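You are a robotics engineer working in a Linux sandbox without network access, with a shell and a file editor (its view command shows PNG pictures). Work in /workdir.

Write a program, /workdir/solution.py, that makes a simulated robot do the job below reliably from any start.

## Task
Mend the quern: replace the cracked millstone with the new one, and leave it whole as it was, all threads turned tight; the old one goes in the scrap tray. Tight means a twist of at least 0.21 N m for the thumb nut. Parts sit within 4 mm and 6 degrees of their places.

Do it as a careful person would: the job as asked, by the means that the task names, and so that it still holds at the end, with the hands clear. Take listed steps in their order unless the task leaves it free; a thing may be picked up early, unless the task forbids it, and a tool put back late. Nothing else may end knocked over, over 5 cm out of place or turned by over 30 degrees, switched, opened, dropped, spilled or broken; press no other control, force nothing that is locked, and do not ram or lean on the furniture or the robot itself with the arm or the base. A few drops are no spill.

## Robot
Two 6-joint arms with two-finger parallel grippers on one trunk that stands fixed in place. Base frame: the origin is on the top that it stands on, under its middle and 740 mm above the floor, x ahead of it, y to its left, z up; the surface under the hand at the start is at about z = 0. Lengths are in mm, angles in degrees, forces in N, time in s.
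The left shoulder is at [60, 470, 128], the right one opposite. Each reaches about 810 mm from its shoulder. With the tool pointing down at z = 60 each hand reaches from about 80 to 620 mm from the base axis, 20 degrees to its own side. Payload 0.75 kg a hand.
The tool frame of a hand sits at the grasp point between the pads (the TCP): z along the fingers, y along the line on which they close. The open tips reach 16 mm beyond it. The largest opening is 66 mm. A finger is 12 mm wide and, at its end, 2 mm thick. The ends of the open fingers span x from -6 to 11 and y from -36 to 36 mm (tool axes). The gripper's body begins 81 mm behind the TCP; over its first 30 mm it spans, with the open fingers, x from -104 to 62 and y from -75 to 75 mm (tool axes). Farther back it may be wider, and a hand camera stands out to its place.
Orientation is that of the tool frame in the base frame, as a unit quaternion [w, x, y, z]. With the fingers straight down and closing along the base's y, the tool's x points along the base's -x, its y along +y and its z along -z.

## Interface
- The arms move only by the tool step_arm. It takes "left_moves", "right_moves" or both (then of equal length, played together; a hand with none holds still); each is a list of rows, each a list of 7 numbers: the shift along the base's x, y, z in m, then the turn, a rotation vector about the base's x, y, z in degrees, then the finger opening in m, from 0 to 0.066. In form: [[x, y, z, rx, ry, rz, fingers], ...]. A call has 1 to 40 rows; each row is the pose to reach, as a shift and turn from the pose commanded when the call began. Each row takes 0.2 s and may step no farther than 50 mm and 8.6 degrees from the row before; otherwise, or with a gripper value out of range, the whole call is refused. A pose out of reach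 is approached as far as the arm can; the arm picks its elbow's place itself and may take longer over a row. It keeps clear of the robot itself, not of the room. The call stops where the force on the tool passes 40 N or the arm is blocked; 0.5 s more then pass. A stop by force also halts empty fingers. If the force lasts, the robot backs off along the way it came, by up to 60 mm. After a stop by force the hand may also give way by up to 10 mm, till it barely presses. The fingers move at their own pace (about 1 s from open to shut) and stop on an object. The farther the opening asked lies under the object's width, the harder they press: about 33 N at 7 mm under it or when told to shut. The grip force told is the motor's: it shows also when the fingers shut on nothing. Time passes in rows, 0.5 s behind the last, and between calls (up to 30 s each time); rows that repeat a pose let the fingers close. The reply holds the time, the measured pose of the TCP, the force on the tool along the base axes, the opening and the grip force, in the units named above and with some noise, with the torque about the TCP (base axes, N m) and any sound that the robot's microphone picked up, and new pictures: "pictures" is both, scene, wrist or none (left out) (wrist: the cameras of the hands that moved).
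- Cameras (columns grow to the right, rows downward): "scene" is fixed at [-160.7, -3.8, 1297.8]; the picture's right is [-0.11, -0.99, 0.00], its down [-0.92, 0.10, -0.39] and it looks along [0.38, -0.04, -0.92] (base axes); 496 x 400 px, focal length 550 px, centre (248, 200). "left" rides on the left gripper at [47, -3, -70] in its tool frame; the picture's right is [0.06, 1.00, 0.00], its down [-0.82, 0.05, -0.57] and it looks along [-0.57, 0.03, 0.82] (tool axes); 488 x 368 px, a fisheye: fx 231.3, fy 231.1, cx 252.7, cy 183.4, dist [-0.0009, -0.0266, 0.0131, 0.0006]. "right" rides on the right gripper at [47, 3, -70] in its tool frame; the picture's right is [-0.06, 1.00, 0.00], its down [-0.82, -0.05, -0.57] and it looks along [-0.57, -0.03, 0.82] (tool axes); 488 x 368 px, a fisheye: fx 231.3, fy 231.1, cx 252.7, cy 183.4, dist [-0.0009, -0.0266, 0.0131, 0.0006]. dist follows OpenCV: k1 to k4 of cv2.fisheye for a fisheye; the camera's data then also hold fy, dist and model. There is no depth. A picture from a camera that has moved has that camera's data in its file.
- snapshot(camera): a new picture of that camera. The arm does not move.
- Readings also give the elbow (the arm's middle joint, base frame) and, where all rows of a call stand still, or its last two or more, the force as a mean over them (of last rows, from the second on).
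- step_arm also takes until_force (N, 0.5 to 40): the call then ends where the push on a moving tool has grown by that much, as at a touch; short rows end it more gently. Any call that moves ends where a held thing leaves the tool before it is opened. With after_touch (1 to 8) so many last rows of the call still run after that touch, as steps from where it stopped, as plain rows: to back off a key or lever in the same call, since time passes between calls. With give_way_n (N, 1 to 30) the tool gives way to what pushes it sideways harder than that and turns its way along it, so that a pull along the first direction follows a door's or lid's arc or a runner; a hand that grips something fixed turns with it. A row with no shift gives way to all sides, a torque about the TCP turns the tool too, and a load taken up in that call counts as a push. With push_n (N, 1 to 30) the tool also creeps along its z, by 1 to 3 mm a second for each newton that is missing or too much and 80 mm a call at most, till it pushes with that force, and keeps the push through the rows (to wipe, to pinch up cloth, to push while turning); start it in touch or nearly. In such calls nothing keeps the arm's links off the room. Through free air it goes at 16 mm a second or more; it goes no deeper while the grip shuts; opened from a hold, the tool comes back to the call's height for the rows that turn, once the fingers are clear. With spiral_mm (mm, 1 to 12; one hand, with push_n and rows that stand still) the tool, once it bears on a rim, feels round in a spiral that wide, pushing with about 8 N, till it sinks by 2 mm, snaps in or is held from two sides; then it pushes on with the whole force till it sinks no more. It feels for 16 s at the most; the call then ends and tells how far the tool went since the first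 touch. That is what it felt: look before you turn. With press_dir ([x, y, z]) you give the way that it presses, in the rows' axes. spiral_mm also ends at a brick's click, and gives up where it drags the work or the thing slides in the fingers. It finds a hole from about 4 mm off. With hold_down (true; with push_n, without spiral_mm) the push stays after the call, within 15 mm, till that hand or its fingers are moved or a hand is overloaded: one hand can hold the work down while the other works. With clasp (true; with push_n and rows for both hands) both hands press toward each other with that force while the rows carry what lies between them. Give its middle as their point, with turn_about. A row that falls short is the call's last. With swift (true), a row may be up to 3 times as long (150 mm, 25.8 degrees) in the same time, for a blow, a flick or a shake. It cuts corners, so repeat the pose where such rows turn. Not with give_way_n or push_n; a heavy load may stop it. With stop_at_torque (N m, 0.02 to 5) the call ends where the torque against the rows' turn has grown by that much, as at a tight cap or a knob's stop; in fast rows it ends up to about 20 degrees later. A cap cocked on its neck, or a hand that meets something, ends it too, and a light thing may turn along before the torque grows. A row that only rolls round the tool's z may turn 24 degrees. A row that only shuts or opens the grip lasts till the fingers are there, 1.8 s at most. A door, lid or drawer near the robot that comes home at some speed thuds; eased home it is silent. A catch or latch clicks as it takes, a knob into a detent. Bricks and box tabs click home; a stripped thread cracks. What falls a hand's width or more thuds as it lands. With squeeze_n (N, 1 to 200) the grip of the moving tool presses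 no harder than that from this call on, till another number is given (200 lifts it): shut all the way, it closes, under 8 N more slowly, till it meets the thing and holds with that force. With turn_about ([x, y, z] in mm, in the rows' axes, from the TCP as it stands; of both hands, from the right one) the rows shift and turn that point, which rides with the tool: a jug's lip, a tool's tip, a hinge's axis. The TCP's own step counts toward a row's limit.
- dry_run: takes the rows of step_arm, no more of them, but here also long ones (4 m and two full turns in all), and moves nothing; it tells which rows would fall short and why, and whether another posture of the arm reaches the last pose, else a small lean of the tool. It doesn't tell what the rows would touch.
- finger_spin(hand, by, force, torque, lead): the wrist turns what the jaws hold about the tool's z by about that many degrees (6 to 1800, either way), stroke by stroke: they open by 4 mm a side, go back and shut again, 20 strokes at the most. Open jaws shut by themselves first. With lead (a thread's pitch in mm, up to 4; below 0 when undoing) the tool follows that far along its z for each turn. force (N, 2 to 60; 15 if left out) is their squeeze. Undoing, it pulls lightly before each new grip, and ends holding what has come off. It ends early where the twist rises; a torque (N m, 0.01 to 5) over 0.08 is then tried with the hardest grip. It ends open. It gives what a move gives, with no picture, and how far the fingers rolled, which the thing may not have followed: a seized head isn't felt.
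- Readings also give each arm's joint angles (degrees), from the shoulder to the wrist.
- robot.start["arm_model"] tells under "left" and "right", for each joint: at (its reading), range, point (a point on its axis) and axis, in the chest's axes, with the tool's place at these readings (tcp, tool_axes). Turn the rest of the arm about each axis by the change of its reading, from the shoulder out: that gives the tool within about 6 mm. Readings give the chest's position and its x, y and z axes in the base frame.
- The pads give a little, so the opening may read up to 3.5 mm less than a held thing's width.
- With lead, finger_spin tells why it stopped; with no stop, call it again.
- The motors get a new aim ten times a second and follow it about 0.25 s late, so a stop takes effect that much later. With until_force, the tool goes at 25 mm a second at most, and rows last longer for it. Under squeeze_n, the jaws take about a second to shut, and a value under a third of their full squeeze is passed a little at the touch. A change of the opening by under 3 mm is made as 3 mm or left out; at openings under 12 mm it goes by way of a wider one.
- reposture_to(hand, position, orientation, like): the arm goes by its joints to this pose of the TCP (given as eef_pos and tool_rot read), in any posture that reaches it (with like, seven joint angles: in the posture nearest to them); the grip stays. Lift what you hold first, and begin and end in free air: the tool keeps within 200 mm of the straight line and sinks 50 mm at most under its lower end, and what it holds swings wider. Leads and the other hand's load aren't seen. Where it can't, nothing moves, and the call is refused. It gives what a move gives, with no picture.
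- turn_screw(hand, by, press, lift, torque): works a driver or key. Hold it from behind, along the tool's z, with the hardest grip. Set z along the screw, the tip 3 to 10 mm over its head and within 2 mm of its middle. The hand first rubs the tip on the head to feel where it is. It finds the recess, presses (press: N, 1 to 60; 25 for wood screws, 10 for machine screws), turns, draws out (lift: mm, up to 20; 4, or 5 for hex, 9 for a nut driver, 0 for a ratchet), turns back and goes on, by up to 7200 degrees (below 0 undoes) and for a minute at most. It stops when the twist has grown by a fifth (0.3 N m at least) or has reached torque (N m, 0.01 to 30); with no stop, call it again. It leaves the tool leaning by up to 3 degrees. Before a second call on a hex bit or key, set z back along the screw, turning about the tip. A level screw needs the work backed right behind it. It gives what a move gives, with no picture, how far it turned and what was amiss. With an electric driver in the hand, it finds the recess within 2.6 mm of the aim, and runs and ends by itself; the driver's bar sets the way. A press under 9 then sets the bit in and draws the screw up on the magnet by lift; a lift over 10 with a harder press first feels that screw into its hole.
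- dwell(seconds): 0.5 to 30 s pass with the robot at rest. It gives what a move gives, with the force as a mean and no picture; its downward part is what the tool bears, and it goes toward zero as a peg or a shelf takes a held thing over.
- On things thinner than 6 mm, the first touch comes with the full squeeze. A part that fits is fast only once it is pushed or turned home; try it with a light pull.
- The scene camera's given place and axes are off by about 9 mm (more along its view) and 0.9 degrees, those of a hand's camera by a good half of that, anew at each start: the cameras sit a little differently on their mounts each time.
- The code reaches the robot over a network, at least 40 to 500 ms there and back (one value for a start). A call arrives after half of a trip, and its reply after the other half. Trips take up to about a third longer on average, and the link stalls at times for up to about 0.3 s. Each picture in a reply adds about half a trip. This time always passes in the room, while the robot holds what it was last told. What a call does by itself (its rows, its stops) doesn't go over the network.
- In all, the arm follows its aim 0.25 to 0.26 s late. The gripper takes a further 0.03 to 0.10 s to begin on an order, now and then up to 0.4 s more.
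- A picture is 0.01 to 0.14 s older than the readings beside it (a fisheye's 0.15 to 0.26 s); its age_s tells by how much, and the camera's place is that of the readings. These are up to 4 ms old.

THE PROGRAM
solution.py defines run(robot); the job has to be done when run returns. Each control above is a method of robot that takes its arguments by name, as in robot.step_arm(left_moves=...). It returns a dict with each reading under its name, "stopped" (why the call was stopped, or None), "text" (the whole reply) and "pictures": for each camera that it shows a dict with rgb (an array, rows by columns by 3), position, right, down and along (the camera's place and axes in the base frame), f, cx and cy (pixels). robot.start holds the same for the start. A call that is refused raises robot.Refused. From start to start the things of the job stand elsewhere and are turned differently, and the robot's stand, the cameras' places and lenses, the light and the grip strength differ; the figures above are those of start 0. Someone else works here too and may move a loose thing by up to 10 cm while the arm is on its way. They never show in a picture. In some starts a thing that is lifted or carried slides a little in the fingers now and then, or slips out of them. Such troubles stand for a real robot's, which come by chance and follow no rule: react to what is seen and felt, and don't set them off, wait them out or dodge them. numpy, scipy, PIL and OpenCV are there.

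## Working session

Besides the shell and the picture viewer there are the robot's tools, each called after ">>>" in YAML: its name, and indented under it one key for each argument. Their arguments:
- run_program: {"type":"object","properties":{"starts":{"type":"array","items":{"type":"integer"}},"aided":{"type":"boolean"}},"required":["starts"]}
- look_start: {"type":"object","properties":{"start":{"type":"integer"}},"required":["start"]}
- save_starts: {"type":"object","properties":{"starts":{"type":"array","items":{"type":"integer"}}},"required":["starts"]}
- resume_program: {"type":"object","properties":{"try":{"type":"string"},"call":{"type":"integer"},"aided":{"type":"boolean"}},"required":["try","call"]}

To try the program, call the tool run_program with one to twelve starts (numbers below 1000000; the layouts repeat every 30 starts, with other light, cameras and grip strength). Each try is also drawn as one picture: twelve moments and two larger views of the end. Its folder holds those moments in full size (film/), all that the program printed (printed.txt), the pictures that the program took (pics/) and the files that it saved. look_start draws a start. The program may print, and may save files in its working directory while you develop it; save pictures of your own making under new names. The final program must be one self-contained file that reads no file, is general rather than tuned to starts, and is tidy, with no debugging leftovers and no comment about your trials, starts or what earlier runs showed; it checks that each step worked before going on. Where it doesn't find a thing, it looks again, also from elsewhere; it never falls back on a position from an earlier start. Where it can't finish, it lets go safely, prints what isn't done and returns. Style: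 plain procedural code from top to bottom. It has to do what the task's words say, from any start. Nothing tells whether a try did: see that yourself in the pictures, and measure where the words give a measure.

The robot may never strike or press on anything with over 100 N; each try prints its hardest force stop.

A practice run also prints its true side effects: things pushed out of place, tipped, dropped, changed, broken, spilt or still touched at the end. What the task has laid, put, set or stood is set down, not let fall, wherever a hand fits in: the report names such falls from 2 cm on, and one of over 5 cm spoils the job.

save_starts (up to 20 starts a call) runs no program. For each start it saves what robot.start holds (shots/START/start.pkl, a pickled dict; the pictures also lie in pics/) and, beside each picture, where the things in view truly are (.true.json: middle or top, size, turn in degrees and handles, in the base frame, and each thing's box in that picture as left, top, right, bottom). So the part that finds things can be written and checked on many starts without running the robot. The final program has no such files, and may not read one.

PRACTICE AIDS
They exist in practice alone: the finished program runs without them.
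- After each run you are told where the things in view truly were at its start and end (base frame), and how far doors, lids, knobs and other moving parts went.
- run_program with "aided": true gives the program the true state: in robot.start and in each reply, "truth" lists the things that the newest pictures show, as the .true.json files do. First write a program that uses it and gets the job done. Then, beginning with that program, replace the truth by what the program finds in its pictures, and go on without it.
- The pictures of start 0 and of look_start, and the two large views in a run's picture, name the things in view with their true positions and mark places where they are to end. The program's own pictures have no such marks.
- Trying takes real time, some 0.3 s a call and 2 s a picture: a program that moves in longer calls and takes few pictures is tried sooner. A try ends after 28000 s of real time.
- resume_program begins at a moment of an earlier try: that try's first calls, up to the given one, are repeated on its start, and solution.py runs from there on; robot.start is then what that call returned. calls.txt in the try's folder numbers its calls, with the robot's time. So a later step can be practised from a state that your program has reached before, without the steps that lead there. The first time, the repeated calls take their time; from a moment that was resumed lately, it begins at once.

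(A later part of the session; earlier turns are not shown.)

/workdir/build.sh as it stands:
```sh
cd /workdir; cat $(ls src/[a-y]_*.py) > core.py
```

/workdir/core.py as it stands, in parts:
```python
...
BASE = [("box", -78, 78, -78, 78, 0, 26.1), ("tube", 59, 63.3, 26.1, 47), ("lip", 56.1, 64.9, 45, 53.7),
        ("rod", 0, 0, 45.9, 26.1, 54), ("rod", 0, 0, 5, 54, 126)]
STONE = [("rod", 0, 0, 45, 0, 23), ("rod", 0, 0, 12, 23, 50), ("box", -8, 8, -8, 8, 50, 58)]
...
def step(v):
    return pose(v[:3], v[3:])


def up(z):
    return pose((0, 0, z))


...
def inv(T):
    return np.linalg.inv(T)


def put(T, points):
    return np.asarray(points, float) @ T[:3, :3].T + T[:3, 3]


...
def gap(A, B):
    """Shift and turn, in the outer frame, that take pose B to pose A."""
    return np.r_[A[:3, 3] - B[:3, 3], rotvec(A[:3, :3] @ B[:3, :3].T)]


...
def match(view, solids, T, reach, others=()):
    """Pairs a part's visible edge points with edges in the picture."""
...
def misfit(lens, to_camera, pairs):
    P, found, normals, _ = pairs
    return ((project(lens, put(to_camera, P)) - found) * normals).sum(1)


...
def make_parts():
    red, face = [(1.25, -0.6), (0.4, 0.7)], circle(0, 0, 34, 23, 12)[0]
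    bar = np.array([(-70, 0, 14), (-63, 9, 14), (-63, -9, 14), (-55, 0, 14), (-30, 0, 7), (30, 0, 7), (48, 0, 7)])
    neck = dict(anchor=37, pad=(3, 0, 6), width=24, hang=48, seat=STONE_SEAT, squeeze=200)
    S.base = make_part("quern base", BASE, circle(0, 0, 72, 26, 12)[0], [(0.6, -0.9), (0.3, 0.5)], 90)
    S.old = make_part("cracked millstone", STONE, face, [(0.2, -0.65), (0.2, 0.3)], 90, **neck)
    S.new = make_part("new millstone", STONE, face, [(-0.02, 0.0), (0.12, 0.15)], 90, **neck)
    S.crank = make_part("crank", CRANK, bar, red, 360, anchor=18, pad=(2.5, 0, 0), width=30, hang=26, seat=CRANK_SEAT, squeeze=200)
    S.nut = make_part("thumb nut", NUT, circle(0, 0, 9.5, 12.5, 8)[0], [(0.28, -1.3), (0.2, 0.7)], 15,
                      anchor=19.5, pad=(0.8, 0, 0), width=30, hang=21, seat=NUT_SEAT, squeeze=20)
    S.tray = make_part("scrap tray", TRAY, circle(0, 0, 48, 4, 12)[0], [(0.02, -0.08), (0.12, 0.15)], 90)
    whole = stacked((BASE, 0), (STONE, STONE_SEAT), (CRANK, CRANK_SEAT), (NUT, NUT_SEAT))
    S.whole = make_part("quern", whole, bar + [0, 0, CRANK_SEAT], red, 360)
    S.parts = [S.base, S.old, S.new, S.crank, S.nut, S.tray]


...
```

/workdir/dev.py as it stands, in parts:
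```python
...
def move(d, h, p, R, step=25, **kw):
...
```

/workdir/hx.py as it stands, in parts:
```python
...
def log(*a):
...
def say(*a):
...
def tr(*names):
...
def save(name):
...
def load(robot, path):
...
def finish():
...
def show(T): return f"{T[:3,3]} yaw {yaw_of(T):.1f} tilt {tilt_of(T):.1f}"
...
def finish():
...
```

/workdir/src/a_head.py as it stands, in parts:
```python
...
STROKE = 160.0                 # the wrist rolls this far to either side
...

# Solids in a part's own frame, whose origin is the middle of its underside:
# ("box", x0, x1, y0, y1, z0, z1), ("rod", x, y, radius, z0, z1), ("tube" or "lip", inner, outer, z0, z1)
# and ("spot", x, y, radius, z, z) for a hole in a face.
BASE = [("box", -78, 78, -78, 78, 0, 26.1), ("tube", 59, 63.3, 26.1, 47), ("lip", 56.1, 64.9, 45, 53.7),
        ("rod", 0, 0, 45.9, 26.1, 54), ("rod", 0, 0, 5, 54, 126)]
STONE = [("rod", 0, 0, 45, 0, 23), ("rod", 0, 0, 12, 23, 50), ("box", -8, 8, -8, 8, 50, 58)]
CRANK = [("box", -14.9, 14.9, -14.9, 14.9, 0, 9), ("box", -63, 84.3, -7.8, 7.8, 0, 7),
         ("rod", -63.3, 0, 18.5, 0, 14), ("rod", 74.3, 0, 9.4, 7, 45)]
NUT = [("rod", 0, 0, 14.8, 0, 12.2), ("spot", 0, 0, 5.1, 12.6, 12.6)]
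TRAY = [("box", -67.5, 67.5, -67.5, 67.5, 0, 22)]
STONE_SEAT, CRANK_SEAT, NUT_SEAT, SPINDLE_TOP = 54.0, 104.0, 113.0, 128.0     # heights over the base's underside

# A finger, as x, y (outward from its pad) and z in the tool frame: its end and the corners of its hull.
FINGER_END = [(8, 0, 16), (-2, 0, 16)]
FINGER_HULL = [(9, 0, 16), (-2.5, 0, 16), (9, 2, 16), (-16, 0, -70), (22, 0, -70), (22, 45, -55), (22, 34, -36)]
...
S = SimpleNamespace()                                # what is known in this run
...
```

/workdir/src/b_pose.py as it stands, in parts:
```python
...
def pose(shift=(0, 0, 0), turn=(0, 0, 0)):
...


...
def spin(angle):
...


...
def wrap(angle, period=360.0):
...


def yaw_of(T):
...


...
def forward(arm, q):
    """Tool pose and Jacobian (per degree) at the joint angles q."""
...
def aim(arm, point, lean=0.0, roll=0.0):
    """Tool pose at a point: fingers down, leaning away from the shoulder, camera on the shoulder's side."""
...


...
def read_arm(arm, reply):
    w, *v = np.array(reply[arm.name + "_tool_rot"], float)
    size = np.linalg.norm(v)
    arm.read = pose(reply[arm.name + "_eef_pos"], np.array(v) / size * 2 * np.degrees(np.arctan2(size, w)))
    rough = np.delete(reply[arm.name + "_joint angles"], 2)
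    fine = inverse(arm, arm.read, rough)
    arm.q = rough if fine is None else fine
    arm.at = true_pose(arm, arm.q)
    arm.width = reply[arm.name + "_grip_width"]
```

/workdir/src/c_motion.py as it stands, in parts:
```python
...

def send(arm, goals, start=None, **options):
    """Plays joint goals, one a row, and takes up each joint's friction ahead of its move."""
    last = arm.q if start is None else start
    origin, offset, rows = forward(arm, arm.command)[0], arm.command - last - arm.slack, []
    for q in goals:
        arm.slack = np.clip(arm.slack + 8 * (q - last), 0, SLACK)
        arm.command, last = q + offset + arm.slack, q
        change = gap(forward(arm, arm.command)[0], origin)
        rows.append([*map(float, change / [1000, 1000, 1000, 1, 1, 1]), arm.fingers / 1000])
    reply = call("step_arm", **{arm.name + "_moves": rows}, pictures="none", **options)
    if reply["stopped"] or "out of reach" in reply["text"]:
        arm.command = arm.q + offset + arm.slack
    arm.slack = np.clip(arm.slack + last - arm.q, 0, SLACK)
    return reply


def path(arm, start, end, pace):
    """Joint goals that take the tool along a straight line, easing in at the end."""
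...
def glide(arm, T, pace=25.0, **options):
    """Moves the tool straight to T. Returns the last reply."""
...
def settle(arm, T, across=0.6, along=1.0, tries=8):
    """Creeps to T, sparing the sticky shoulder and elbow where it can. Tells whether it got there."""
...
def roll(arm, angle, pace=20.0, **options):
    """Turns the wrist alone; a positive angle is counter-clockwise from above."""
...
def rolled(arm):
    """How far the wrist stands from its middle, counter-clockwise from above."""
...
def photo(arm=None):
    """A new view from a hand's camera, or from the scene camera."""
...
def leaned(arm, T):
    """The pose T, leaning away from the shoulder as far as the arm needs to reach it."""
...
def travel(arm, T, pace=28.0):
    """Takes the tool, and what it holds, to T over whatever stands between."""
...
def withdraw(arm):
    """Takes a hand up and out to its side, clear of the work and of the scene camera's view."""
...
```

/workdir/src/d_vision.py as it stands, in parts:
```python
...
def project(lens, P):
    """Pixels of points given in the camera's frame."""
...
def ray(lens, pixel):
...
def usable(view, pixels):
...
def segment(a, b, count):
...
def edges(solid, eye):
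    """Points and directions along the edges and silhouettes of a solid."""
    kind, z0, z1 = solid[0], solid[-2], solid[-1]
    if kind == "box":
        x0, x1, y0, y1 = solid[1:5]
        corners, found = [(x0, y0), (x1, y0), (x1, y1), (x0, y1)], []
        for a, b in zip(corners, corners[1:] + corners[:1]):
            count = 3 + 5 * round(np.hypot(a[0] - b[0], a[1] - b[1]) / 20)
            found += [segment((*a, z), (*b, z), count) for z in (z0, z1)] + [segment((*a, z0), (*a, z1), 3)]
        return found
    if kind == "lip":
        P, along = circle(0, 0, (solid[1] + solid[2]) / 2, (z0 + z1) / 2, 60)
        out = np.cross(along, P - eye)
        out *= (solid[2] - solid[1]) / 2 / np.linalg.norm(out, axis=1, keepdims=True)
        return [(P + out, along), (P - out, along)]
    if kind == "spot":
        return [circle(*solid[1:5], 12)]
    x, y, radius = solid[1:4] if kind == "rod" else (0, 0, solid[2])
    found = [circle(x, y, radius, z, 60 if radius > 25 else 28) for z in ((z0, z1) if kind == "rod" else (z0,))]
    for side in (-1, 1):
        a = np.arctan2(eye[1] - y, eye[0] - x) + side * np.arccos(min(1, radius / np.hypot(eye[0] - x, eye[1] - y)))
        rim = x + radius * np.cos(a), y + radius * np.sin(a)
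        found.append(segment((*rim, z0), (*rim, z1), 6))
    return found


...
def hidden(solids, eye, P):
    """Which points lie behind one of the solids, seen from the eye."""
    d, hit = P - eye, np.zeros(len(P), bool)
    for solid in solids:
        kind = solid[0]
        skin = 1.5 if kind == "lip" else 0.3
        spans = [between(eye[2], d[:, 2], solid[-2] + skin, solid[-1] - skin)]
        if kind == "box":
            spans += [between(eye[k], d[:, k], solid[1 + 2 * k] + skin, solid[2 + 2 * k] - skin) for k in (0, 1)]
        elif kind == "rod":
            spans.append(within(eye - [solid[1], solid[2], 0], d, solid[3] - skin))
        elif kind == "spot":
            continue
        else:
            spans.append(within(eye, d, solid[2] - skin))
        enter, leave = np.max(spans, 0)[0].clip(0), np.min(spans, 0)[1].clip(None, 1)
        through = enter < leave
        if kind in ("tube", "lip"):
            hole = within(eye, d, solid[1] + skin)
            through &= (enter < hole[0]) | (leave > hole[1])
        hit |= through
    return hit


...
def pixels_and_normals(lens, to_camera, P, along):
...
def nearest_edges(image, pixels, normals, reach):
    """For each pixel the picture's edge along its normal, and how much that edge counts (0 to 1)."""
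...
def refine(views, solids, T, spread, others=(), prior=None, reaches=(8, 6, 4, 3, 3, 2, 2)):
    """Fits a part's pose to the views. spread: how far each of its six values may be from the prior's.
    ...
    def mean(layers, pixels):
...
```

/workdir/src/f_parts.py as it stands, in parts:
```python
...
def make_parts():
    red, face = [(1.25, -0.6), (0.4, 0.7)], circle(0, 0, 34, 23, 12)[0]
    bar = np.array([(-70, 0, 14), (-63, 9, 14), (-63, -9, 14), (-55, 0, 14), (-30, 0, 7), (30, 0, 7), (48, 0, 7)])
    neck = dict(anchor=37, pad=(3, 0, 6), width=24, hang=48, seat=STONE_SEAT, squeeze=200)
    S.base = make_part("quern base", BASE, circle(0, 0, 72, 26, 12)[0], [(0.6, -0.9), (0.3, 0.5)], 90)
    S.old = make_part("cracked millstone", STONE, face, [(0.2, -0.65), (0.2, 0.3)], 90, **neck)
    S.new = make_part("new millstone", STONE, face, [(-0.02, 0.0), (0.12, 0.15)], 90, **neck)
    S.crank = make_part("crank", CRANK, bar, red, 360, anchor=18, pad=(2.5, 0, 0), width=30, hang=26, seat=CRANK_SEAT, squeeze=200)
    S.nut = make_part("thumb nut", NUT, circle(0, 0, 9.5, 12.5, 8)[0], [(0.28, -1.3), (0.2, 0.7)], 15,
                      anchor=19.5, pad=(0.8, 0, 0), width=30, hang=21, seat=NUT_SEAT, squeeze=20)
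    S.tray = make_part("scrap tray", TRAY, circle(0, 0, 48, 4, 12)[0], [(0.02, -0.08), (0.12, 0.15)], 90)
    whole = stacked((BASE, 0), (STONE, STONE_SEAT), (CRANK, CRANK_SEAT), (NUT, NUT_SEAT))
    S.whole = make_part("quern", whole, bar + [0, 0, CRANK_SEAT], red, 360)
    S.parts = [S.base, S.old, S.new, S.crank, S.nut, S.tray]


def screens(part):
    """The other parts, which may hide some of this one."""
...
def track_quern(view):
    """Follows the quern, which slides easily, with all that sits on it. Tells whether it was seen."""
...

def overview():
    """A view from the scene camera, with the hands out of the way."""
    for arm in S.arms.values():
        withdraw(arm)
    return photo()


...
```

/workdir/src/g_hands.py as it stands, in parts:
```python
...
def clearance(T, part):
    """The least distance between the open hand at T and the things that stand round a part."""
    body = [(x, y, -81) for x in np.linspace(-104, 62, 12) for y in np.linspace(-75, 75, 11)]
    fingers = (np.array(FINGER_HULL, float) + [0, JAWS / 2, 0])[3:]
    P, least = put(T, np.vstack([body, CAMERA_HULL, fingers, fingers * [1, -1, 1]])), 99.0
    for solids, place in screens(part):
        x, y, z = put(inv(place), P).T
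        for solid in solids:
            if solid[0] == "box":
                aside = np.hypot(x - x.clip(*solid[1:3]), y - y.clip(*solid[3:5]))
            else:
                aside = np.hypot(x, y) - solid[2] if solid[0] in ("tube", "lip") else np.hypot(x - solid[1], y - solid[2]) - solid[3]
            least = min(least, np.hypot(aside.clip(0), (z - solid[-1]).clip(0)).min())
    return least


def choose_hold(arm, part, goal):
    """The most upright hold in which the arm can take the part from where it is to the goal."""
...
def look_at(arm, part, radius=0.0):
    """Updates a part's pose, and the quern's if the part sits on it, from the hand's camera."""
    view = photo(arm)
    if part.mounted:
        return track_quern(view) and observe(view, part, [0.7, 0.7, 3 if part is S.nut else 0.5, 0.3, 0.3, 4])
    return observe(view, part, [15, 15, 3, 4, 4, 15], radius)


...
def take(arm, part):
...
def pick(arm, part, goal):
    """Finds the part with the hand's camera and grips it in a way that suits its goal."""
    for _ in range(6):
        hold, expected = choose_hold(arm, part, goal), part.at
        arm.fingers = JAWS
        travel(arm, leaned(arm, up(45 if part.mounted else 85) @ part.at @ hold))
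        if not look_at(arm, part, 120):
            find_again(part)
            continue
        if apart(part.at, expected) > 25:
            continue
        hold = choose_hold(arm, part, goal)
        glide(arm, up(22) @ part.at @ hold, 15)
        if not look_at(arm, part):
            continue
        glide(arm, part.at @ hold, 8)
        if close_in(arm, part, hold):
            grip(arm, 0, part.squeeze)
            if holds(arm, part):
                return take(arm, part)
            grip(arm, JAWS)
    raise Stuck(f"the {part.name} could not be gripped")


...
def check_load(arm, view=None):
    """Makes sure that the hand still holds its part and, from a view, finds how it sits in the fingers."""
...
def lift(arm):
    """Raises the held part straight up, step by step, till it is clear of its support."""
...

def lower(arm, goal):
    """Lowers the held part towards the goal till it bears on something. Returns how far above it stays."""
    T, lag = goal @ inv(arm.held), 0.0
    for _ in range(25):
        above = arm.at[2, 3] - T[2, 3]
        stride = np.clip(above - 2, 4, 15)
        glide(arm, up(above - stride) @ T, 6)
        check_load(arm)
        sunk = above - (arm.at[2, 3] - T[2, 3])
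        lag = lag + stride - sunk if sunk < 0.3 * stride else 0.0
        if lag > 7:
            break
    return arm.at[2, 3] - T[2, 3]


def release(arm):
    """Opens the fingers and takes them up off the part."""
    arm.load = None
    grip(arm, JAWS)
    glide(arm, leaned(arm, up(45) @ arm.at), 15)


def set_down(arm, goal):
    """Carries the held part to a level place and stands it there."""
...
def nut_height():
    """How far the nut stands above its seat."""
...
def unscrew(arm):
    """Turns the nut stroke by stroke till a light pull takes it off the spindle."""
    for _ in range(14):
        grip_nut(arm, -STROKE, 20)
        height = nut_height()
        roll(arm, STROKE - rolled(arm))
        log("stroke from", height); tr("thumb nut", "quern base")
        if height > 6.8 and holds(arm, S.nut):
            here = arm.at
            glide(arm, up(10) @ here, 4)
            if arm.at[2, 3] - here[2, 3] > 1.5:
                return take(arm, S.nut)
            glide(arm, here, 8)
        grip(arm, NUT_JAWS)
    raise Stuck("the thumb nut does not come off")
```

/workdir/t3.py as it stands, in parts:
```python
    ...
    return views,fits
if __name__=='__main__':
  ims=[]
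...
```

View /workdir/v/a.png

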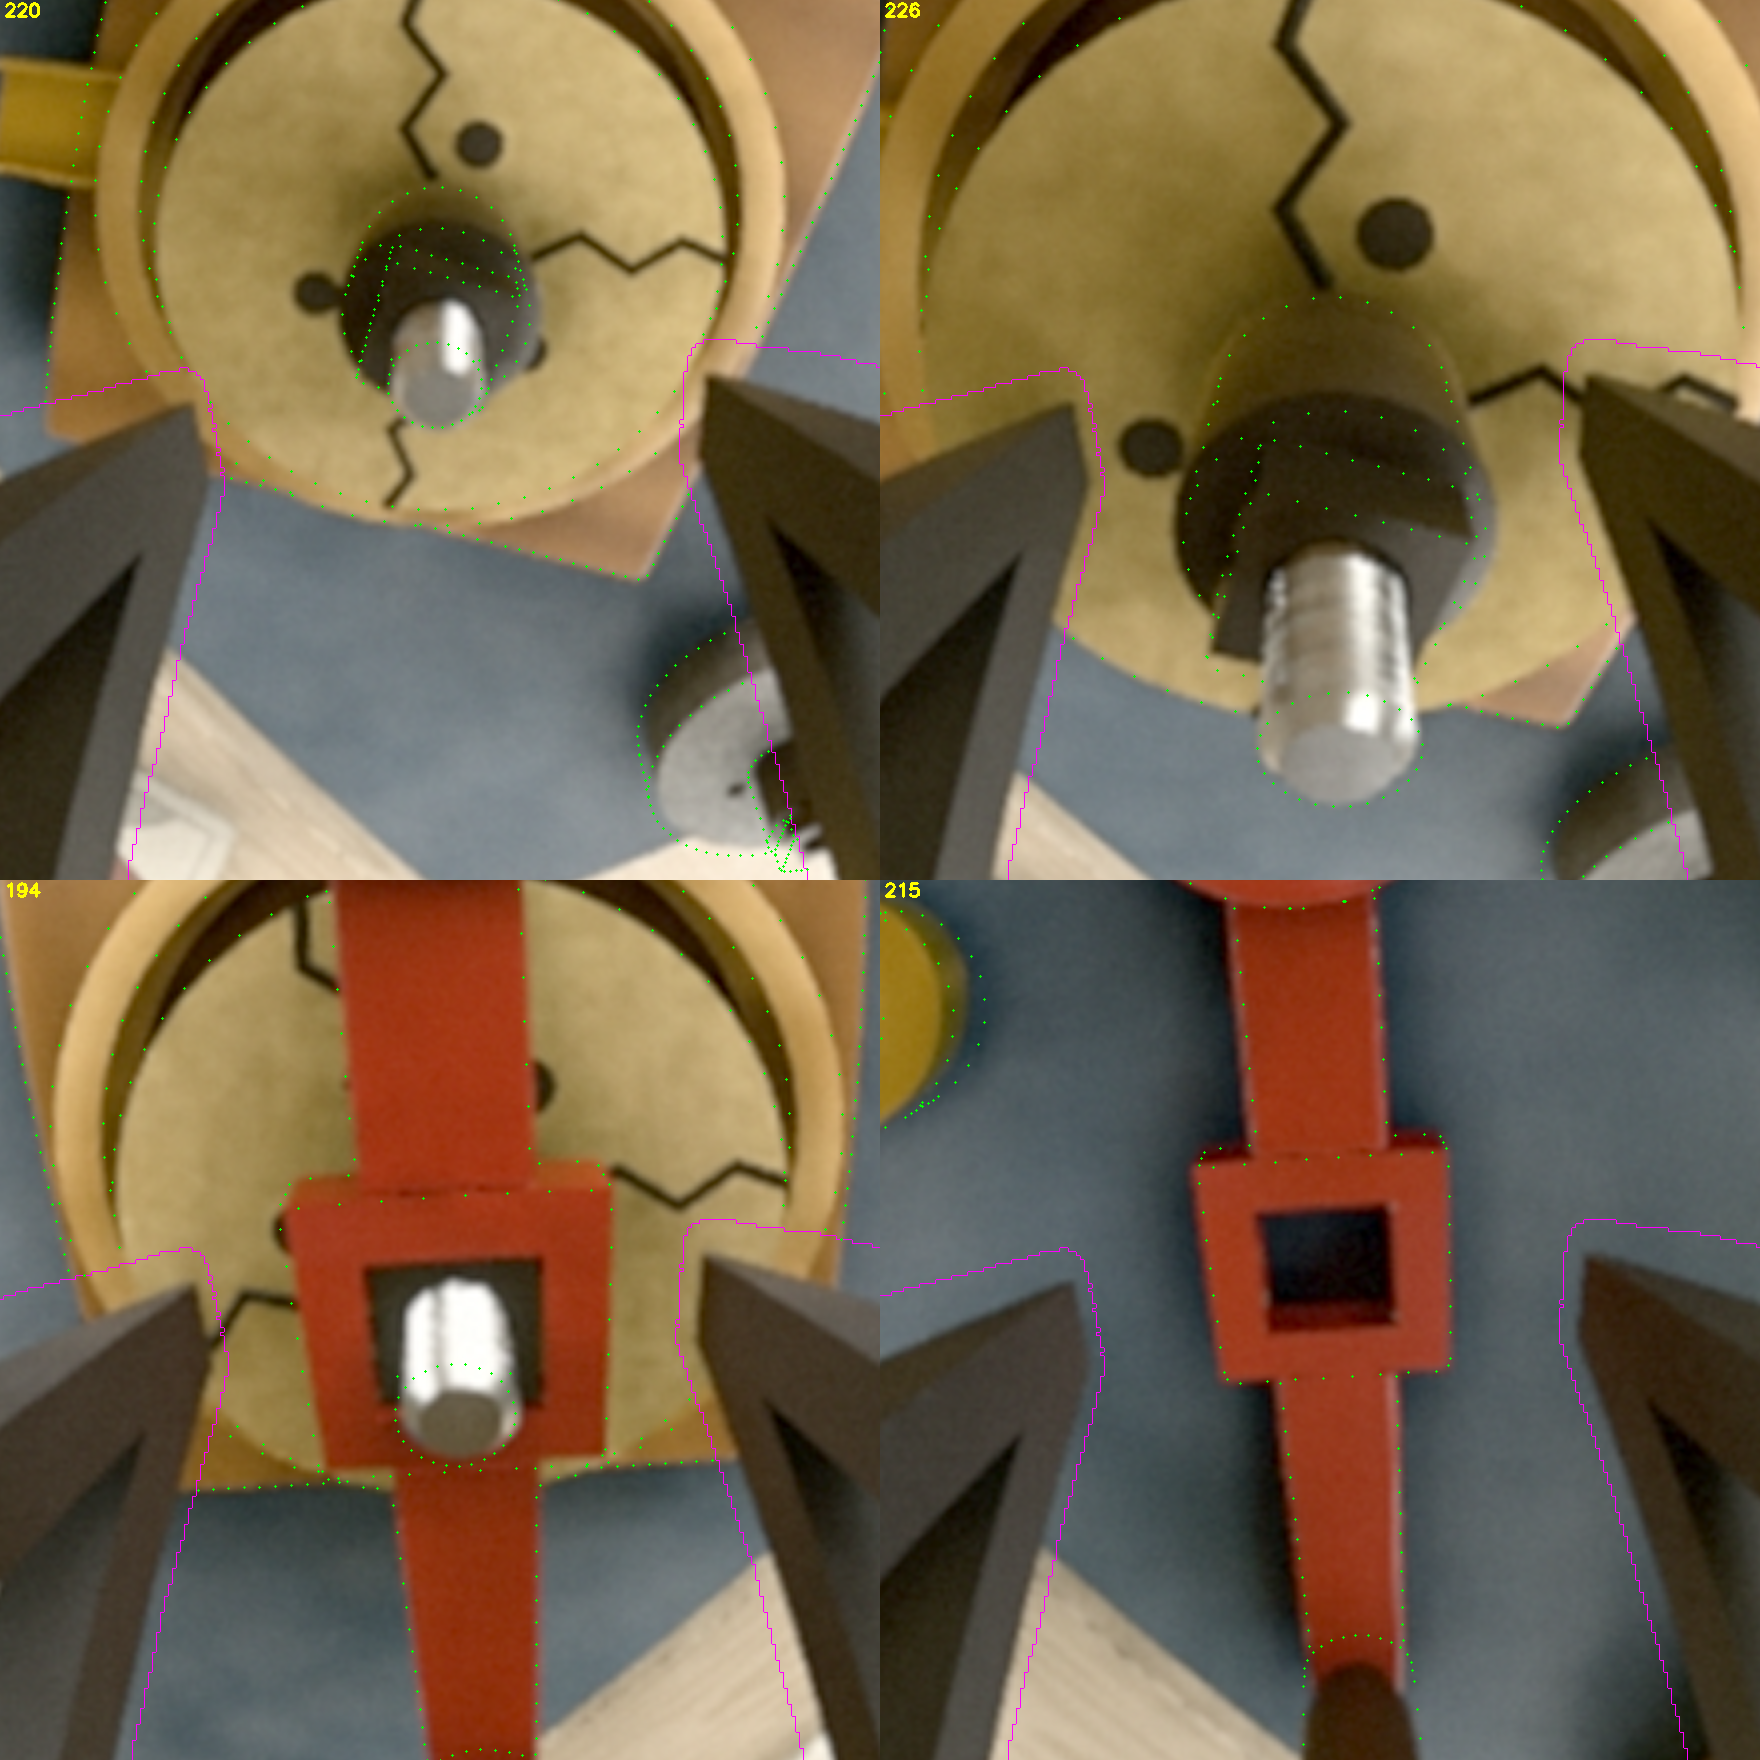

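```bash
cd /workdir && export OMP_NUM_THREADS=1 && python3 - <<'EOF'
p='/workdir/src/d_vision.py'; s=open(p).read()
s=s.replace('''    if kind == "box":
        x0, x1, y0, y1 = solid[1:5]
        corners, found = [(x0, y0), (x1, y0), (x1, y1), (x0, y1)], []
        for a, b in zip(corners, corners[1:] + corners[:1]):
            count = 3 + 5 * round(np.hypot(a[0] - b[0], a[1] - b[1]) / 20)
            found += [segment((*a, z), (*b, z), count) for z in (z0, z1)] + [segment((*a, z0), (*a, z1), 3)]
        return found
''','''    if kind in ("box", "slot"):
        x0, x1, y0, y1 = solid[1:5]
        corners, found = [(x0, y0), (x1, y0), (x1, y1), (x0, y1)], []
        for a, b in zip(corners, corners[1:] + corners[:1]):
            count = 3 + 5 * round(np.hypot(a[0] - b[0], a[1] - b[1]) / 20)
            found.append(segment((*a, z1), (*b, z1), count))
            if kind == "box":
                found += [segment((*a, z0), (*b, z0), count), segment((*a, z0), (*a, z1), 3)]
        return found
''')
s=s.replace('''        elif kind == "spot":
            continue''','''        elif kind in ("spot", "slot"):
            continue''')
open(p,'w').write(s)
EOF
sh build.sh
cat > dims.py <<'EOF'
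from hx import *
make_parts()
def fit(items, build, p0, names, spread, sig=1.0):
    """items: (view, T, others); build(p)->solids"""
    p=np.array(p0,float); Ts=[T for _,T,_ in items]; n=len(p)
    for reach in (6,4,3,2,2):
        Ts=[refine([v],build(p),T,spread,o,prior=T0,reaches=(reach,))[0] for (v,T0,o),T in zip(items,Ts)]
        A=np.zeros((n,n)); b=np.zeros(n); sh=[]
        for (v,T0,o),T in zip(items,Ts):
            tc=inv(v.at)@T; eye=inv(tc)[:3,3]
            def pts(p):
                f=[e for s in build(p) for e in edges(s,eye)]; return np.vstack([e[0] for e in f]),np.vstack([e[1] for e in f])
            P,al=pts(p); seen=~hidden(build(p),eye,P)
            for oo,pl in o: seen&=~hidden(oo,put(inv(pl)@T,eye),put(inv(pl)@T,P))
            px,nr=pixels_and_normals(v.lens,tc,P,al); seen&=usable(v,px)
            f,w=nearest_edges(v.vivid,px[seen],nr[seen],reach); e=((px[seen]-f)*nr[seen]).sum(1); w=w/(1+(4*e/reach)**2)
            J=[((project(v.lens,put(tc,pts(p+1e-3*np.eye(n)[k])[0]))-px)*nr).sum(1)[seen]/1e-3 for k in range(n)]
            J+=[((project(v.lens,put(tc@step(1e-3*np.eye(6)[k]),P))-px)*nr).sum(1)[seen]/1e-3 for k in range(6)]
            J=np.array(J).T; H=J.T@(J*w[:,None]); g=J.T@(w*e); H[n:,n:]+=np.diag(4/np.array(spread,float)**2); g[n:]+=4/np.array(spread,float)**2*gap(inv(T0)@T,np.eye(4))
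            K=H[:n,n:]@np.linalg.inv(H[n:,n:]); A+=H[:n,:n]-K@H[n:,:n]; b+=g[:n]-K@g[n:]; sh.append(np.mean((abs(e)<0.9)*np.minimum(1,3*w)))
        p=p-np.linalg.solve(A+np.eye(n)*4/sig**2,b+(p-p0)*4/sig**2)
    print({k:round(float(x),2) for k,x in zip(names,p)}, np.round(sh,2).tolist())
    for (v,T0,o),T in zip(items,Ts): print('   ',v.n,np.round(gap(inv(T0)@T,np.eye(4)),1))
    return p,Ts
if __name__=='__main__':
    V={v.n:v for v in pickle.load(open('runs/015_start0/views.pkl','rb'))}
    def base(v): return refine([v],BASE,v.state['quern base'][0],[4,4,2,0.2,0.2,3],[(STONE,v.state['quern base'][0]@up(54))])[0]
    v=V[226]; B=base(v); 
    for n,pix in ((226,[(140+(1395-880)/4,40+234/4),(140+(1152-880)/4,40+448/4)]),(220,[(140+479/4,40+144/4),(140+316/4,40+293/4)])):
        v=V[n]; B=base(v)
        for q in pix:
            d=v.at[:3,:3]@ray(v.lens,np.array(q)-0.4); P=put(inv(B),v.at[:3,3]+d*(B[2,3]+77-v.at[2,3])/d[2]); print(n,P,np.hypot(*P[:2]),np.degrees(np.arctan2(P[1],P[0])))
EOF
python3 dims.py
```

```text
226 [ -0.1 -19.7  77. ] 19.748024418407805 -90.27550922906012
226 [17.2 10.2 77. ] 19.972845484404253 30.815997254606515
220 [ -0.1 -19.9  77. ] 19.94820309870864 -90.31023756619325
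220 [17.2 10.  77. ] 19.886653800754672 30.09049655006045
```

```bash
cd /workdir && export OMP_NUM_THREADS=1 && cat > t12.py <<'EOF'
from dims import *
V={v.n:v for v in pickle.load(open('runs/015_start0/views.pkl','rb'))}
def base(v): return refine([v],BASE,v.state['quern base'][0],[4,4,2,0.2,0.2,3],[(STONE,v.state['quern base'][0]@up(54))])[0]
def stone(p): return [("rod",0,0,p[0],0,23),("rod",0,0,p[1],23,p[2]),("box",-p[3],p[3],-p[3],p[3],p[2],p[4])]+[("spot",20*np.cos(a),20*np.sin(a),p[5],23.2,23.2) for a in np.radians([30,150,270])]
it=[(V[n],base(V[n])@up(54),[(BASE,base(V[n]))]) for n in V if n>=220]
fit(it,stone,[45,13,50,8,58,3],['R','neck','neckz','sq','top','hole'],[.5,.5,.2,.2,.2,2])
def crank(p): return [("box",-p[0],p[0],-p[0],p[0],0,p[1]),("slot",-p[2],p[2],-p[2],p[2],p[1],p[1]),("box",-63,p[3],-p[4],p[4],0,p[5]),("rod",p[6],0,p[7],0,p[8]),("rod",p[9],0,p[10],p[11],p[12])]
it=[(V[n],base(V[n])@up(104),[(BASE,base(V[n]))]+([(NUT,V[n].state['thumb nut'][0])] if n<160 else [])) for n in (92,97,107,116,129,139,147,156,187,190,194)]
C=pickle.load(open('runs/010_start0/views.pkl','rb')); n,d=pickle.load(open('runs/010_start0/ck_cal.pkl','rb')); B=d['base'].at
for k,v in enumerate(C): v.n=k; it.append((v,B@up(104),[(BASE,B),(NUT,B@up(113))]))
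fit(it,crank,[14.9,9,8.7,84.3,7.8,7,-63.3,18.5,14,74.3,9.4,25,45],'hub hubz hole end bar barz cw cwr cwz h hr h0 h1'.split(),[.5,.5,.2,.2,.2,1])
def nut(p): return [("rod",0,0,p[0],p[1],p[2]),("spot",0,0,p[3],p[4],p[4])]
it=[(V[n],base(V[n])@up(113),[(BASE,base(V[n]))]) for n in (92,97)]+[(v,B@up(113),[(BASE,B)]) for v in C]
fit(it,nut,[14.8,0,12.2,5.1,12.6],'r z0 z1 hole hz'.split(),[.3,.3,.2,.2,.2,1])
EOF
python3 t12.py
```

```text
{'R': 45.05, 'neck': 13.04, 'neckz': 48.68, 'sq': 7.93, 'top': 56.72, 'hole': 3.5} [0.73, 0.69, 0.74, 0.76, 0.69, 0.75, 0.74, 0.68, 0.74, 0.74, 0.69, 0.73, 0.71, 0.68, 0.75, 0.74, 0.62, 0.75, 0.74, 0.72]
    220 [-0.1 -0.1 -0.  -0.  -0.  -0.1]
    223 [-0.1  0.1  0.  -0.  -0.   0.2]
    226 [-0.1  0.  -0.   0.  -0.   0.6]
    230 [-0.1  0.  -0.   0.  -0.   0.2]
    235 [-0.  -0.   0.  -0.   0.  -0.1]
    238 [ 0.   0.1  0.  -0.   0.   0.6]
    243 [ 0.   0.1 -0.   0.   0.   0.6]
    248 [-0.1 -0.1  0.  -0.  -0.   0.7]
    251 [-0.2  0.   0.  -0.  -0.   0.2]
    256 [-0.1  0.1 -0.   0.  -0.   0. ]
    261 [-0.1 -0.1  0.  -0.  -0.   0.1]
    264 [-0.2  0.   0.  -0.  -0.   0.5]
    271 [-0.   0.1 -0.   0.   0.   0.1]
    276 [-0.1  0.3  0.  -0.   0.   0.9]
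    279 [-0.4  0.5  0.  -0.  -0.   0.8]
    287 [-0.2  0.6  0.  -0.  -0.   0.3]
    292 [-0.2  0.3  0.  -0.  -0.   1.1]
    295 [-0.3  0.5  0.  -0.1 -0.   0.2]
    299 [-0.2  0.5  0.  -0.  -0.   0.3]
    302 [-0.2  0.5  0.  -0.  -0.   0.9]
{'hub': 14.76, 'hubz': 8.35, 'hole': 8.1, 'end': 84.67, 'bar': 7.82, 'barz': 7.24, 'cw': -63.3, 'cwr': 18.52, 'cwz': 13.54, 'h': 75.34, 'hr': 9.68, 'h0': 23.02, 'h1': 43.34} [0.72, 0.8, 0.79, 0.79, 0.8, 0.75, 0.77, 0.74, 0.7, 0.68, 0.7, 0.72, 0.75, 0.66, 0.77, 0.63, 0.65, 0.66, 0.73, 0.75, 0.69, 0.72, 0.8, 0.67, 0.67, 0.57, 0.65, 0.56, 0.64, 0.73, 0.72]
    92 [-0.   0.3 -0.   0.   0.  -0. ]
    97 [ 0.  -0.2  0.   0.   0.  -0.1]
    107 [ 0.1  0.1 -0.   0.  -0.  -0. ]
    116 [ 0.  0. -0.  0. -0. -0.]
    129 [-0.1  0.2 -0.  -0.  -0.  -0.1]
    139 [ 0.1 -0.1  0.   0.   0.  -0.1]
    147 [ 0.  -0.1 -0.   0.  -0.  -0. ]
    156 [ 0.   0.1 -0.   0.  -0.  -0. ]
    187 [ 0.3  0.  -0.   0.   0.  -0.1]
    190 [ 0.1 -0.  -0.  -0.   0.  -0.2]
    194 [ 0.2 -0.1 -0.  -0.   0.  -0.3]
    0 [ 0.  -0.2 -0.  -0.   0.  -0.2]
    1 [ 0.  -0.1  0.  -0.   0.  -0.1]
    2 [-0.2 -0.   0.  -0.   0.  -0. ]
    3 [-0.3  0.1 -0.   0.   0.  -0. ]
    4 [-0.2 -0.1 -0.   0.   0.  -0.3]
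    5 [ 0.1  0.4 -0.  -0.  -0.   0.2]
    6 [-0.   0.1  0.  -0.  -0.   0.5]
    7 [-0.2 -0.2  0.   0.  -0.   0. ]
    8 [-0.  -0.   0.  -0.  -0.   0.2]
    9 [ 0.1 -0.1 -0.   0.   0.  -0. ]
    10 [ 0.2 -0.1  0.  -0.   0.  -0.1]
    11 [-0.  -0.   0.   0.   0.  -0.1]
    12 [ 0.  0.  0. -0.  0.  0.]
    13 [ 0.2 -0.4  0.   0.   0.  -0.3]
    14 [ 0.4 -0.1 -0.  -0.   0.1 -0. ]
    15 [ 0.1 -0.3 -0.   0.   0.   0.2]
    16 [-0.4  0.2  0.   0.   0.  -0.1]
    17 [ 0.  -0.  -0.  -0.  -0.   0.1]
    18 [-0.1  0.1 -0.   0.   0.  -0.2]
    19 [ 0.1  0.3  0.  -0.   0.  -0. ]
{'r': 14.95, 'z0': 2.32, 'z1': 11.72, 'hole': 5.22, 'hz': 11.81} [0.86, 0.82, 0.78, 0.81, 0.84, 0.73, 0.76, 0.75, 0.79, 0.77, 0.79, 0.79, 0.83, 0.79, 0.79, 0.74, 0.75, 0.87, 0.7, 0.86, 0.87, 0.71]
    92 [ 0.   0.1  0.  -0.   0.  -0. ]
    97 [ 0.1 -0.1  0.   0.   0.  -0. ]
    0 [ 0.  0.  0. -0.  0. -0.]
    1 [ 0.  -0.1 -0.   0.  -0.   0. ]
    2 [-0.1  0.1  0.  -0.  -0.  -0. ]
    3 [-0.1  0.1 -0.  -0.  -0.  -0. ]
    4 [ 0.1 -0.1 -0.   0.   0.   0. ]
    5 [ 0.   0.1  0.  -0.   0.  -0. ]
    6 [ 0.1  0.  -0.  -0.   0.   0. ]
    7 [-0.1 -0.   0.   0.  -0.  -0. ]
    8 [ 0.  0. -0. -0.  0. -0.]
    9 [ 0.1  0.   0.  -0.   0.  -0. ]
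    10 [-0.  0.  0.  0. -0. -0.]
    11 [-0.1  0.   0.  -0.  -0.  -0. ]
    12 [-0.1  0.1 -0.  -0.  -0.   0. ]
    13 [-0.1 -0.1 -0.   0.  -0.  -0. ]
    14 [ 0.1  0.  -0.   0.   0.   0. ]
    15 [-0.  -0.1 -0.   0.  -0.   0. ]
    16 [-0.2  0.1 -0.  -0.  -0.   0. ]
    17 [ 0.1  0.   0.  -0.   0.  -0. ]
    18 [ 0. -0.  0.  0. -0. -0.]
    19 [-0.   0.2  0.  -0.  -0.  -0. ]
```

```bash
cd /workdir && export OMP_NUM_THREADS=1 && tail -3 runs/015_start0/calls.txt && python3 - <<'EOF'
import re
p='/workdir/src/a_head.py'; s=open(p).read()
a=s.index('# Solids in a part'); b=s.index('# A finger, as')
s=s[:a]+'''# Solids in a part's own frame, whose origin is the middle of its underside:
# ("box", x0, x1, y0, y1, z0, z1), ("rod", x, y, radius, z0, z1) and ("tube" or "lip", inner, outer, z0, z1).
# A "spot" (given like a rod) is a round hole in a face, a "slot" (given like a box) a square one.
BASE = [("box", -78, 78, -78, 78, 0, 26.1), ("tube", 59, 63.3, 26.1, 47), ("lip", 56.1, 64.9, 45, 53.7),
        ("rod", 0, 0, 45.9, 26.1, 54), ("rod", 0, 0, 5, 54, 125.5)]
STONE = [("rod", 0, 0, 45, 0, 23), ("rod", 0, 0, 13, 23, 48.8), ("box", -8, 8, -8, 8, 48.8, 56.8),
         ("spot", 17.3, 10, 3.5, 23.2, 23.2), ("spot", -17.3, 10, 3.5, 23.2, 23.2), ("spot", 0, -20, 3.5, 23.2, 23.2)]
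CRANK = [("box", -14.8, 14.8, -14.8, 14.8, 0, 9.1), ("slot", -8.2, 8.2, -8.2, 8.2, 9.1, 9.1),
         ("box", -63, 84.6, -7.8, 7.8, 0, 8), ("rod", -63.3, 0, 18.5, 0, 14.3), ("rod", 75.3, 0, 9.7, 24, 44.1)]
NUT = [("rod", 0, 0, 14.9, 2.5, 12.4), ("spot", 0, 0, 5.2, 12.6, 12.6)]
TRAY = [("box", -67.5, 67.5, -67.5, 67.5, 0, 22)]
STONE_SEAT, CRANK_SEAT, NUT_SEAT, SPINDLE_TOP = 54.0, 103.2, 112.2, 127.0     # heights over the base's underside

'''+s[b:]
open(p,'w').write(s)

p='/workdir/src/b_pose.py'; s=open(p).read()
s=s.replace('''    arm.width = reply[arm.name + "_grip_width"]
''','''    arm.width = reply[arm.name + "_grip_width"]
    arm.force = np.array(reply[arm.name + "_wrist_force"], float)
''')
open(p,'w').write(s)

p='/workdir/src/c_motion.py'; s=open(p).read()
s=s.replace('''def send(arm, goals, start=None, **options):
    """Plays joint goals, one a row, and takes up each joint's friction ahead of its move."""
    last = arm.q if start is None else start
    origin, offset, rows = forward(arm, arm.command)[0], arm.command - last - arm.slack, []
''','''def send(arm, goals, start=None, offset=None, **options):
    """Plays joint goals, one a row, and takes up each joint's friction ahead of its move.

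    The command leads the goals by offset; if none is given, by as much as it leads the joints now."""
    last = arm.q if start is None else start
    origin, rows = forward(arm, arm.command)[0], []
    offset = arm.command - last - arm.slack if offset is None else offset
''')
s=s.replace('if reply["stopped"] or "out of reach" in reply["text"]:','if reply["stopped"] or "out of reach" in reply["text"] or "push_n" in options:')
open(p,'w').write(s)

p='/workdir/src/f_parts.py'; s=open(p).read()
s=s.replace('width=24, hang=48','width=26, hang=48')
s=s.replace('[(0.2, -0.65), (0.2, 0.3)], 90','[(0.2, -0.65), (0.2, 0.3)], 120').replace('[(-0.02, 0.0), (0.12, 0.15)], 90','[(-0.02, 0.0), (0.12, 0.15)], 120')
s=s.replace('''def overview():''','''def turn_stone(view, stone):
    """Finds how a stone is turned, from its three feed holes and its square."""
    def score(T):
        P, found, normals, weight = pairs = match(view, STONE[2:], T, 3, screens(stone) + [(STONE[:2], T)])
        return np.sum(weight * np.exp(-(misfit(view.lens, inv(view.at) @ T, pairs) / 1.5) ** 2) - 0.3)

    best = max((stone.at @ spin(angle) for angle in range(0, 360, 4)), key=score)
    fits = [refine([view], STONE, best @ spin(angle), [1, 1, 1, 1, 1, 5], screens(stone), reaches=(4, 3, 2, 2))[0]
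            for angle in (0, 120, 240)]
    log("stone turn", [(round(yaw_of(T)), round(score(T), 1)) for T in fits])
    stone.at = max(fits, key=score)


def overview():''')
open(p,'w').write(s)

p='/workdir/src/g_hands.py'; s=open(p).read()
s=s.replace('''            if solid[0] == "box":''','''            if solid[0] in ("box", "slot"):''')
s=s.replace('''    return observe(view, part, [15, 15, 3, 4, 4, 15], radius)
''','''    seen = observe(view, part, [15, 15, 3, 4, 4, 15], radius)
    if seen and part is S.new and radius:
        turn_stone(view, part)
    return seen
''')
s=s.replace('''        hold = choose_hold(arm, part, goal)
        glide(arm, up(22) @ part.at @ hold, 15)
        if not look_at(arm, part):
            continue
''','''        hold = choose_hold(arm, part, goal)
        glide(arm, up(25) @ part.at @ hold, 15)
        expected = part.at
        if not look_at(arm, part, 10) or np.linalg.norm(gap(part.at, expected)) > 15:
            continue
''')
a=s.index('def lower('); b=s.index('def release(')
s=s[:a]+'''def lower(arm, goal, depth):
    """Lowers the held part to the goal, and that far past it. Tells whether it came to bear on something."""
    T, free, lag = goal @ inv(arm.held), None, 0.0
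    for _ in range(40):
        above, offset = arm.at[2, 3] - T[2, 3], arm.command - arm.q - arm.slack
        if above < -depth:
            return False
        stride = np.clip(0.7 * (above - 5), 3, 20)
        glide(arm, up(above - stride) @ T, max(4, stride / 3))
        check_load(arm)
        sunk = above - (arm.at[2, 3] - T[2, 3])
        lag = lag + stride - sunk if sunk < 0.4 * stride else 0.0
        if free is not None and arm.force[2] > free + 6.5 or lag > 7:
            send(arm, [arm.q] * 2, offset=eased if lag > stride else offset)
            return True
        if not lag:
            free, eased = arm.force[2] if free is None else (free + arm.force[2]) / 2, arm.command - arm.q - arm.slack
        elif free is None:
            eased = offset
    return False


'''+s[b:]
s=s.replace('''    lower(arm, goal)
    release(arm)
''','''    lower(arm, goal, 15)
    release(arm)


# ---------------------------------------------------------------- onto the spindle

def seat_of(part):
    """Where a part belongs on the quern as that stands now."""
    if part is S.crank:
        turn = wrap(yaw_of(S.new.at) - yaw_of(S.base.at), 90)
        return pose((*S.new.at[:2, 3], S.base.at[2, 3] + CRANK_SEAT), (0, 0, yaw_of(S.base.at) + turn))
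    turn = yaw_of(part.at) - yaw_of(S.base.at) if part is S.nut else 0
    return S.base.at @ up(part.seat) @ spin(turn)


def regard(arm):
    """Finds from one picture how the held part sits in the fingers and where the quern stands."""
    view = photo(arm)
    check_load(arm, view)
    seen = track_quern(view)
    if seen and arm.load is S.crank:
        observe(view, S.new, [0.7, 0.7, 0.3, 0.3, 0.3, 4])
    return seen


def hover(arm, height, across=0.6):
    """Holds the part that high over its seat, in line with the spindle, by sight."""
    part = arm.load
    for _ in range(3):
        settle(arm, up(height) @ seat_of(part) @ inv(arm.held), across, 2.0, 6)
        regard(arm)
        error = gap(up(height) @ seat_of(part), part.at)
        log("hover", error)
        if np.hypot(*error[:2]) < 1.5 * across and np.linalg.norm(error[3:]) < 1.5:
            return
''')
s=s.replace('''        height = nut_height()
        roll(arm, STROKE - rolled(arm))
''','''        height, held = nut_height(), inv(arm.at) @ S.nut.at
        roll(arm, STROKE - rolled(arm))
''').replace('''                return take(arm, S.nut)
            glide(arm, here, 8)''','''                S.nut.at = arm.at @ held
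                return take(arm, S.nut)
            glide(arm, here, 8)''')
open(p,'w').write(s)
EOF
sh build.sh
cat >> hx.py <<'EOF'

def reload_parts():
    old = {p.name: p for p in S.parts}; make_parts()
    for p in S.parts: p.at, p.mounted = old[p.name].at, old[p.name].mounted
    for a in S.arms.values():
        if a.load is not None: a.load = [p for p in S.parts if p.name == a.load.name][0]
_observe = core.observe
def observe(view, part, *a, **k):
    r = _observe(view, part, *a, **k); view.after = {p.name: (None if p.at is None else p.at.copy(), p.mounted) for p in S.parts}; return r
core.observe = observe
EOF
cat > solution.py <<'EOF'
import sys; sys.path.insert(0, '/workdir')
from hx import *
def run(robot):
    load(robot, '015_start0/ck_crank.pkl'); reload_parts()
    S.nut.at = pose((423, -242, 11))
    try:
        arm = S.arms['right']
        goal = pose(S.tray.at[:3, 3] + [0, 0, 4], (0, 0, yaw_of(S.old.at)))
        pick(arm, S.old, goal); lift(arm); tr('cracked millstone', 'quern base')
        goal = min((goal @ spin(a) for a in range(0, 360, 10)), key=lambda g: abs(gap(g @ inv(arm.held), aim(arm, g[:3, 3]))[3:]).max())
        set_down(arm, goal); look_at(arm, S.old); tr('cracked millstone', 'scrap tray')
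        withdraw(arm); save('old')
        arm = S.arms['left']
        pick(arm, S.new, S.base.at @ up(STONE_SEAT)); lift(arm); tr('millstone'); save('new')
        T = up(73 + 14) @ seat_of(S.new) @ inv(arm.held)
        travel(arm, leaned(arm, pose(-70 * T[:3, 0] * [1, 1, 0]) @ T)); regard(arm); tr('millstone', 'quern base'); log(show(S.base.at))
        glide(arm, up(73 + 14) @ seat_of(S.new) @ inv(arm.held), 15)
        hover(arm, 73 + 7); tr('millstone', 'quern base'); log(show(S.base.at)); save('hover')
        blocked = lower(arm, up(73) @ seat_of(S.new), 8); say('blocked', blocked, S.new.at[2, 3]); tr('millstone', 'quern base')
        if not blocked:
            lower(arm, seat_of(S.new), 10); say(S.new.at[2, 3]); release(arm); S.new.mounted = True; S.new.at = seat_of(S.new); look_at(arm, S.new); tr('millstone', 'quern base')
            withdraw(arm); save('stone')
            arm = S.arms['right']
            pick(arm, S.crank, seat_of(S.crank)); lift(arm); tr('quern crank')
            travel(arm, up(24 + 14) @ seat_of(S.crank) @ inv(arm.held)); regard(arm); save('crank_over')
            hover(arm, 24 + 6, 1.0)
            blocked = lower(arm, up(16) @ seat_of(S.crank), 0); say('blocked', blocked, S.crank.at[2, 3])
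            hover(arm, 14); tr('quern crank', 'millstone'); save('crank_hover')
            blocked = lower(arm, up(8) @ seat_of(S.crank), 15); say('blocked', blocked, S.crank.at[2, 3]); regard(arm); tr('quern crank', 'millstone')
    finally:
        finish()
EOF
cat > lg.sh <<'EOF'
#!/bin/sh
# lg.sh run from to
awk -v a=${2:-0} -v b=${3:-99999} '/^[0-9]/{n=$1} n>=a&&n<=b' /workdir/runs/$1/log.txt | grep -v '^[0-9]* dwell\|^[0-9]* snapshot' | sed 's/step_arm //; s/ t=[0-9.]* //; s/ T=\[[^]]*\]//; s/squeeze_n=200//; s/  */ /g' | cut -c1-${4:-260}
EOF
chmod +x lg.sh
```

```text
302 476.0 s snapshot
303 477.6 s step_arm
304 479.1 s step_arm
```

>>> resume_program:
  try: "015_start0"
  call: 215
  aided: true

```text
start 0: the program ran to its end; ended at 563 s after 131 calls; force stops 0; side effects: mm crank is still touched; picture: runs/016_start0/film.png
truly, at the start (base frame, mm): quern base middle [317.0, -12.0, 75.0], turned -48.0 degrees; millstone middle [303.0, 202.0, 40.0], turned 93.0 degrees; quern crank middle [312.0, -6.0, 140.0], turned -48.0 degrees; thumb nut middle [311.0, -5.0, 130.0], turned -48.0 degrees; cracked millstone middle [311.0, -5.0, 94.0], turned -48.0 degrees; scrap top [244.0, -213.0, 15.0], turned -88.0 degrees; scrap tray middle [244.0, -213.0, 22.0], turned -88.0 degrees; quern board middle [308.0, -18.0, 6.0], turned -88.0 degrees; quern leaflet middle [645.0, -22.0, 133.0], turned -77.0 degrees
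truly, at the end (base frame, mm): quern base middle [316.0, -14.0, 75.0], turned -48.0 degrees; millstone middle [310.0, -6.0, 94.0], turned -48.0 degrees; quern crank middle [311.0, -8.0, 140.0], turned -47.0 degrees; thumb nut middle [423.0, -242.0, 18.0], turned -167.0 degrees; cracked millstone middle [241.0, -215.0, 44.0], turned -57.0 degrees; scrap top [244.0, -213.0, 15.0], turned -88.0 degrees; quern board middle [308.0, -18.0, 6.0], turned -88.0 degrees; scrap tray middle [244.0, -213.0, 22.0], turned -88.0 degrees; quern leaflet middle [645.0, -22.0, 133.0], turned -77.0 degrees
CHECKPOINT old 251
CHECKPOINT new 268
CHECKPOINT hover 287
blocked False 126.84696426986122
64.44243037694972
CHECKPOINT stone 304
CHECKPOINT crank_over 328
blocked False 128.28207821222722
CHECKPOINT crank_hover 338
blocked True 113.13989772907158
calls 346 real 286 cpu 8
```

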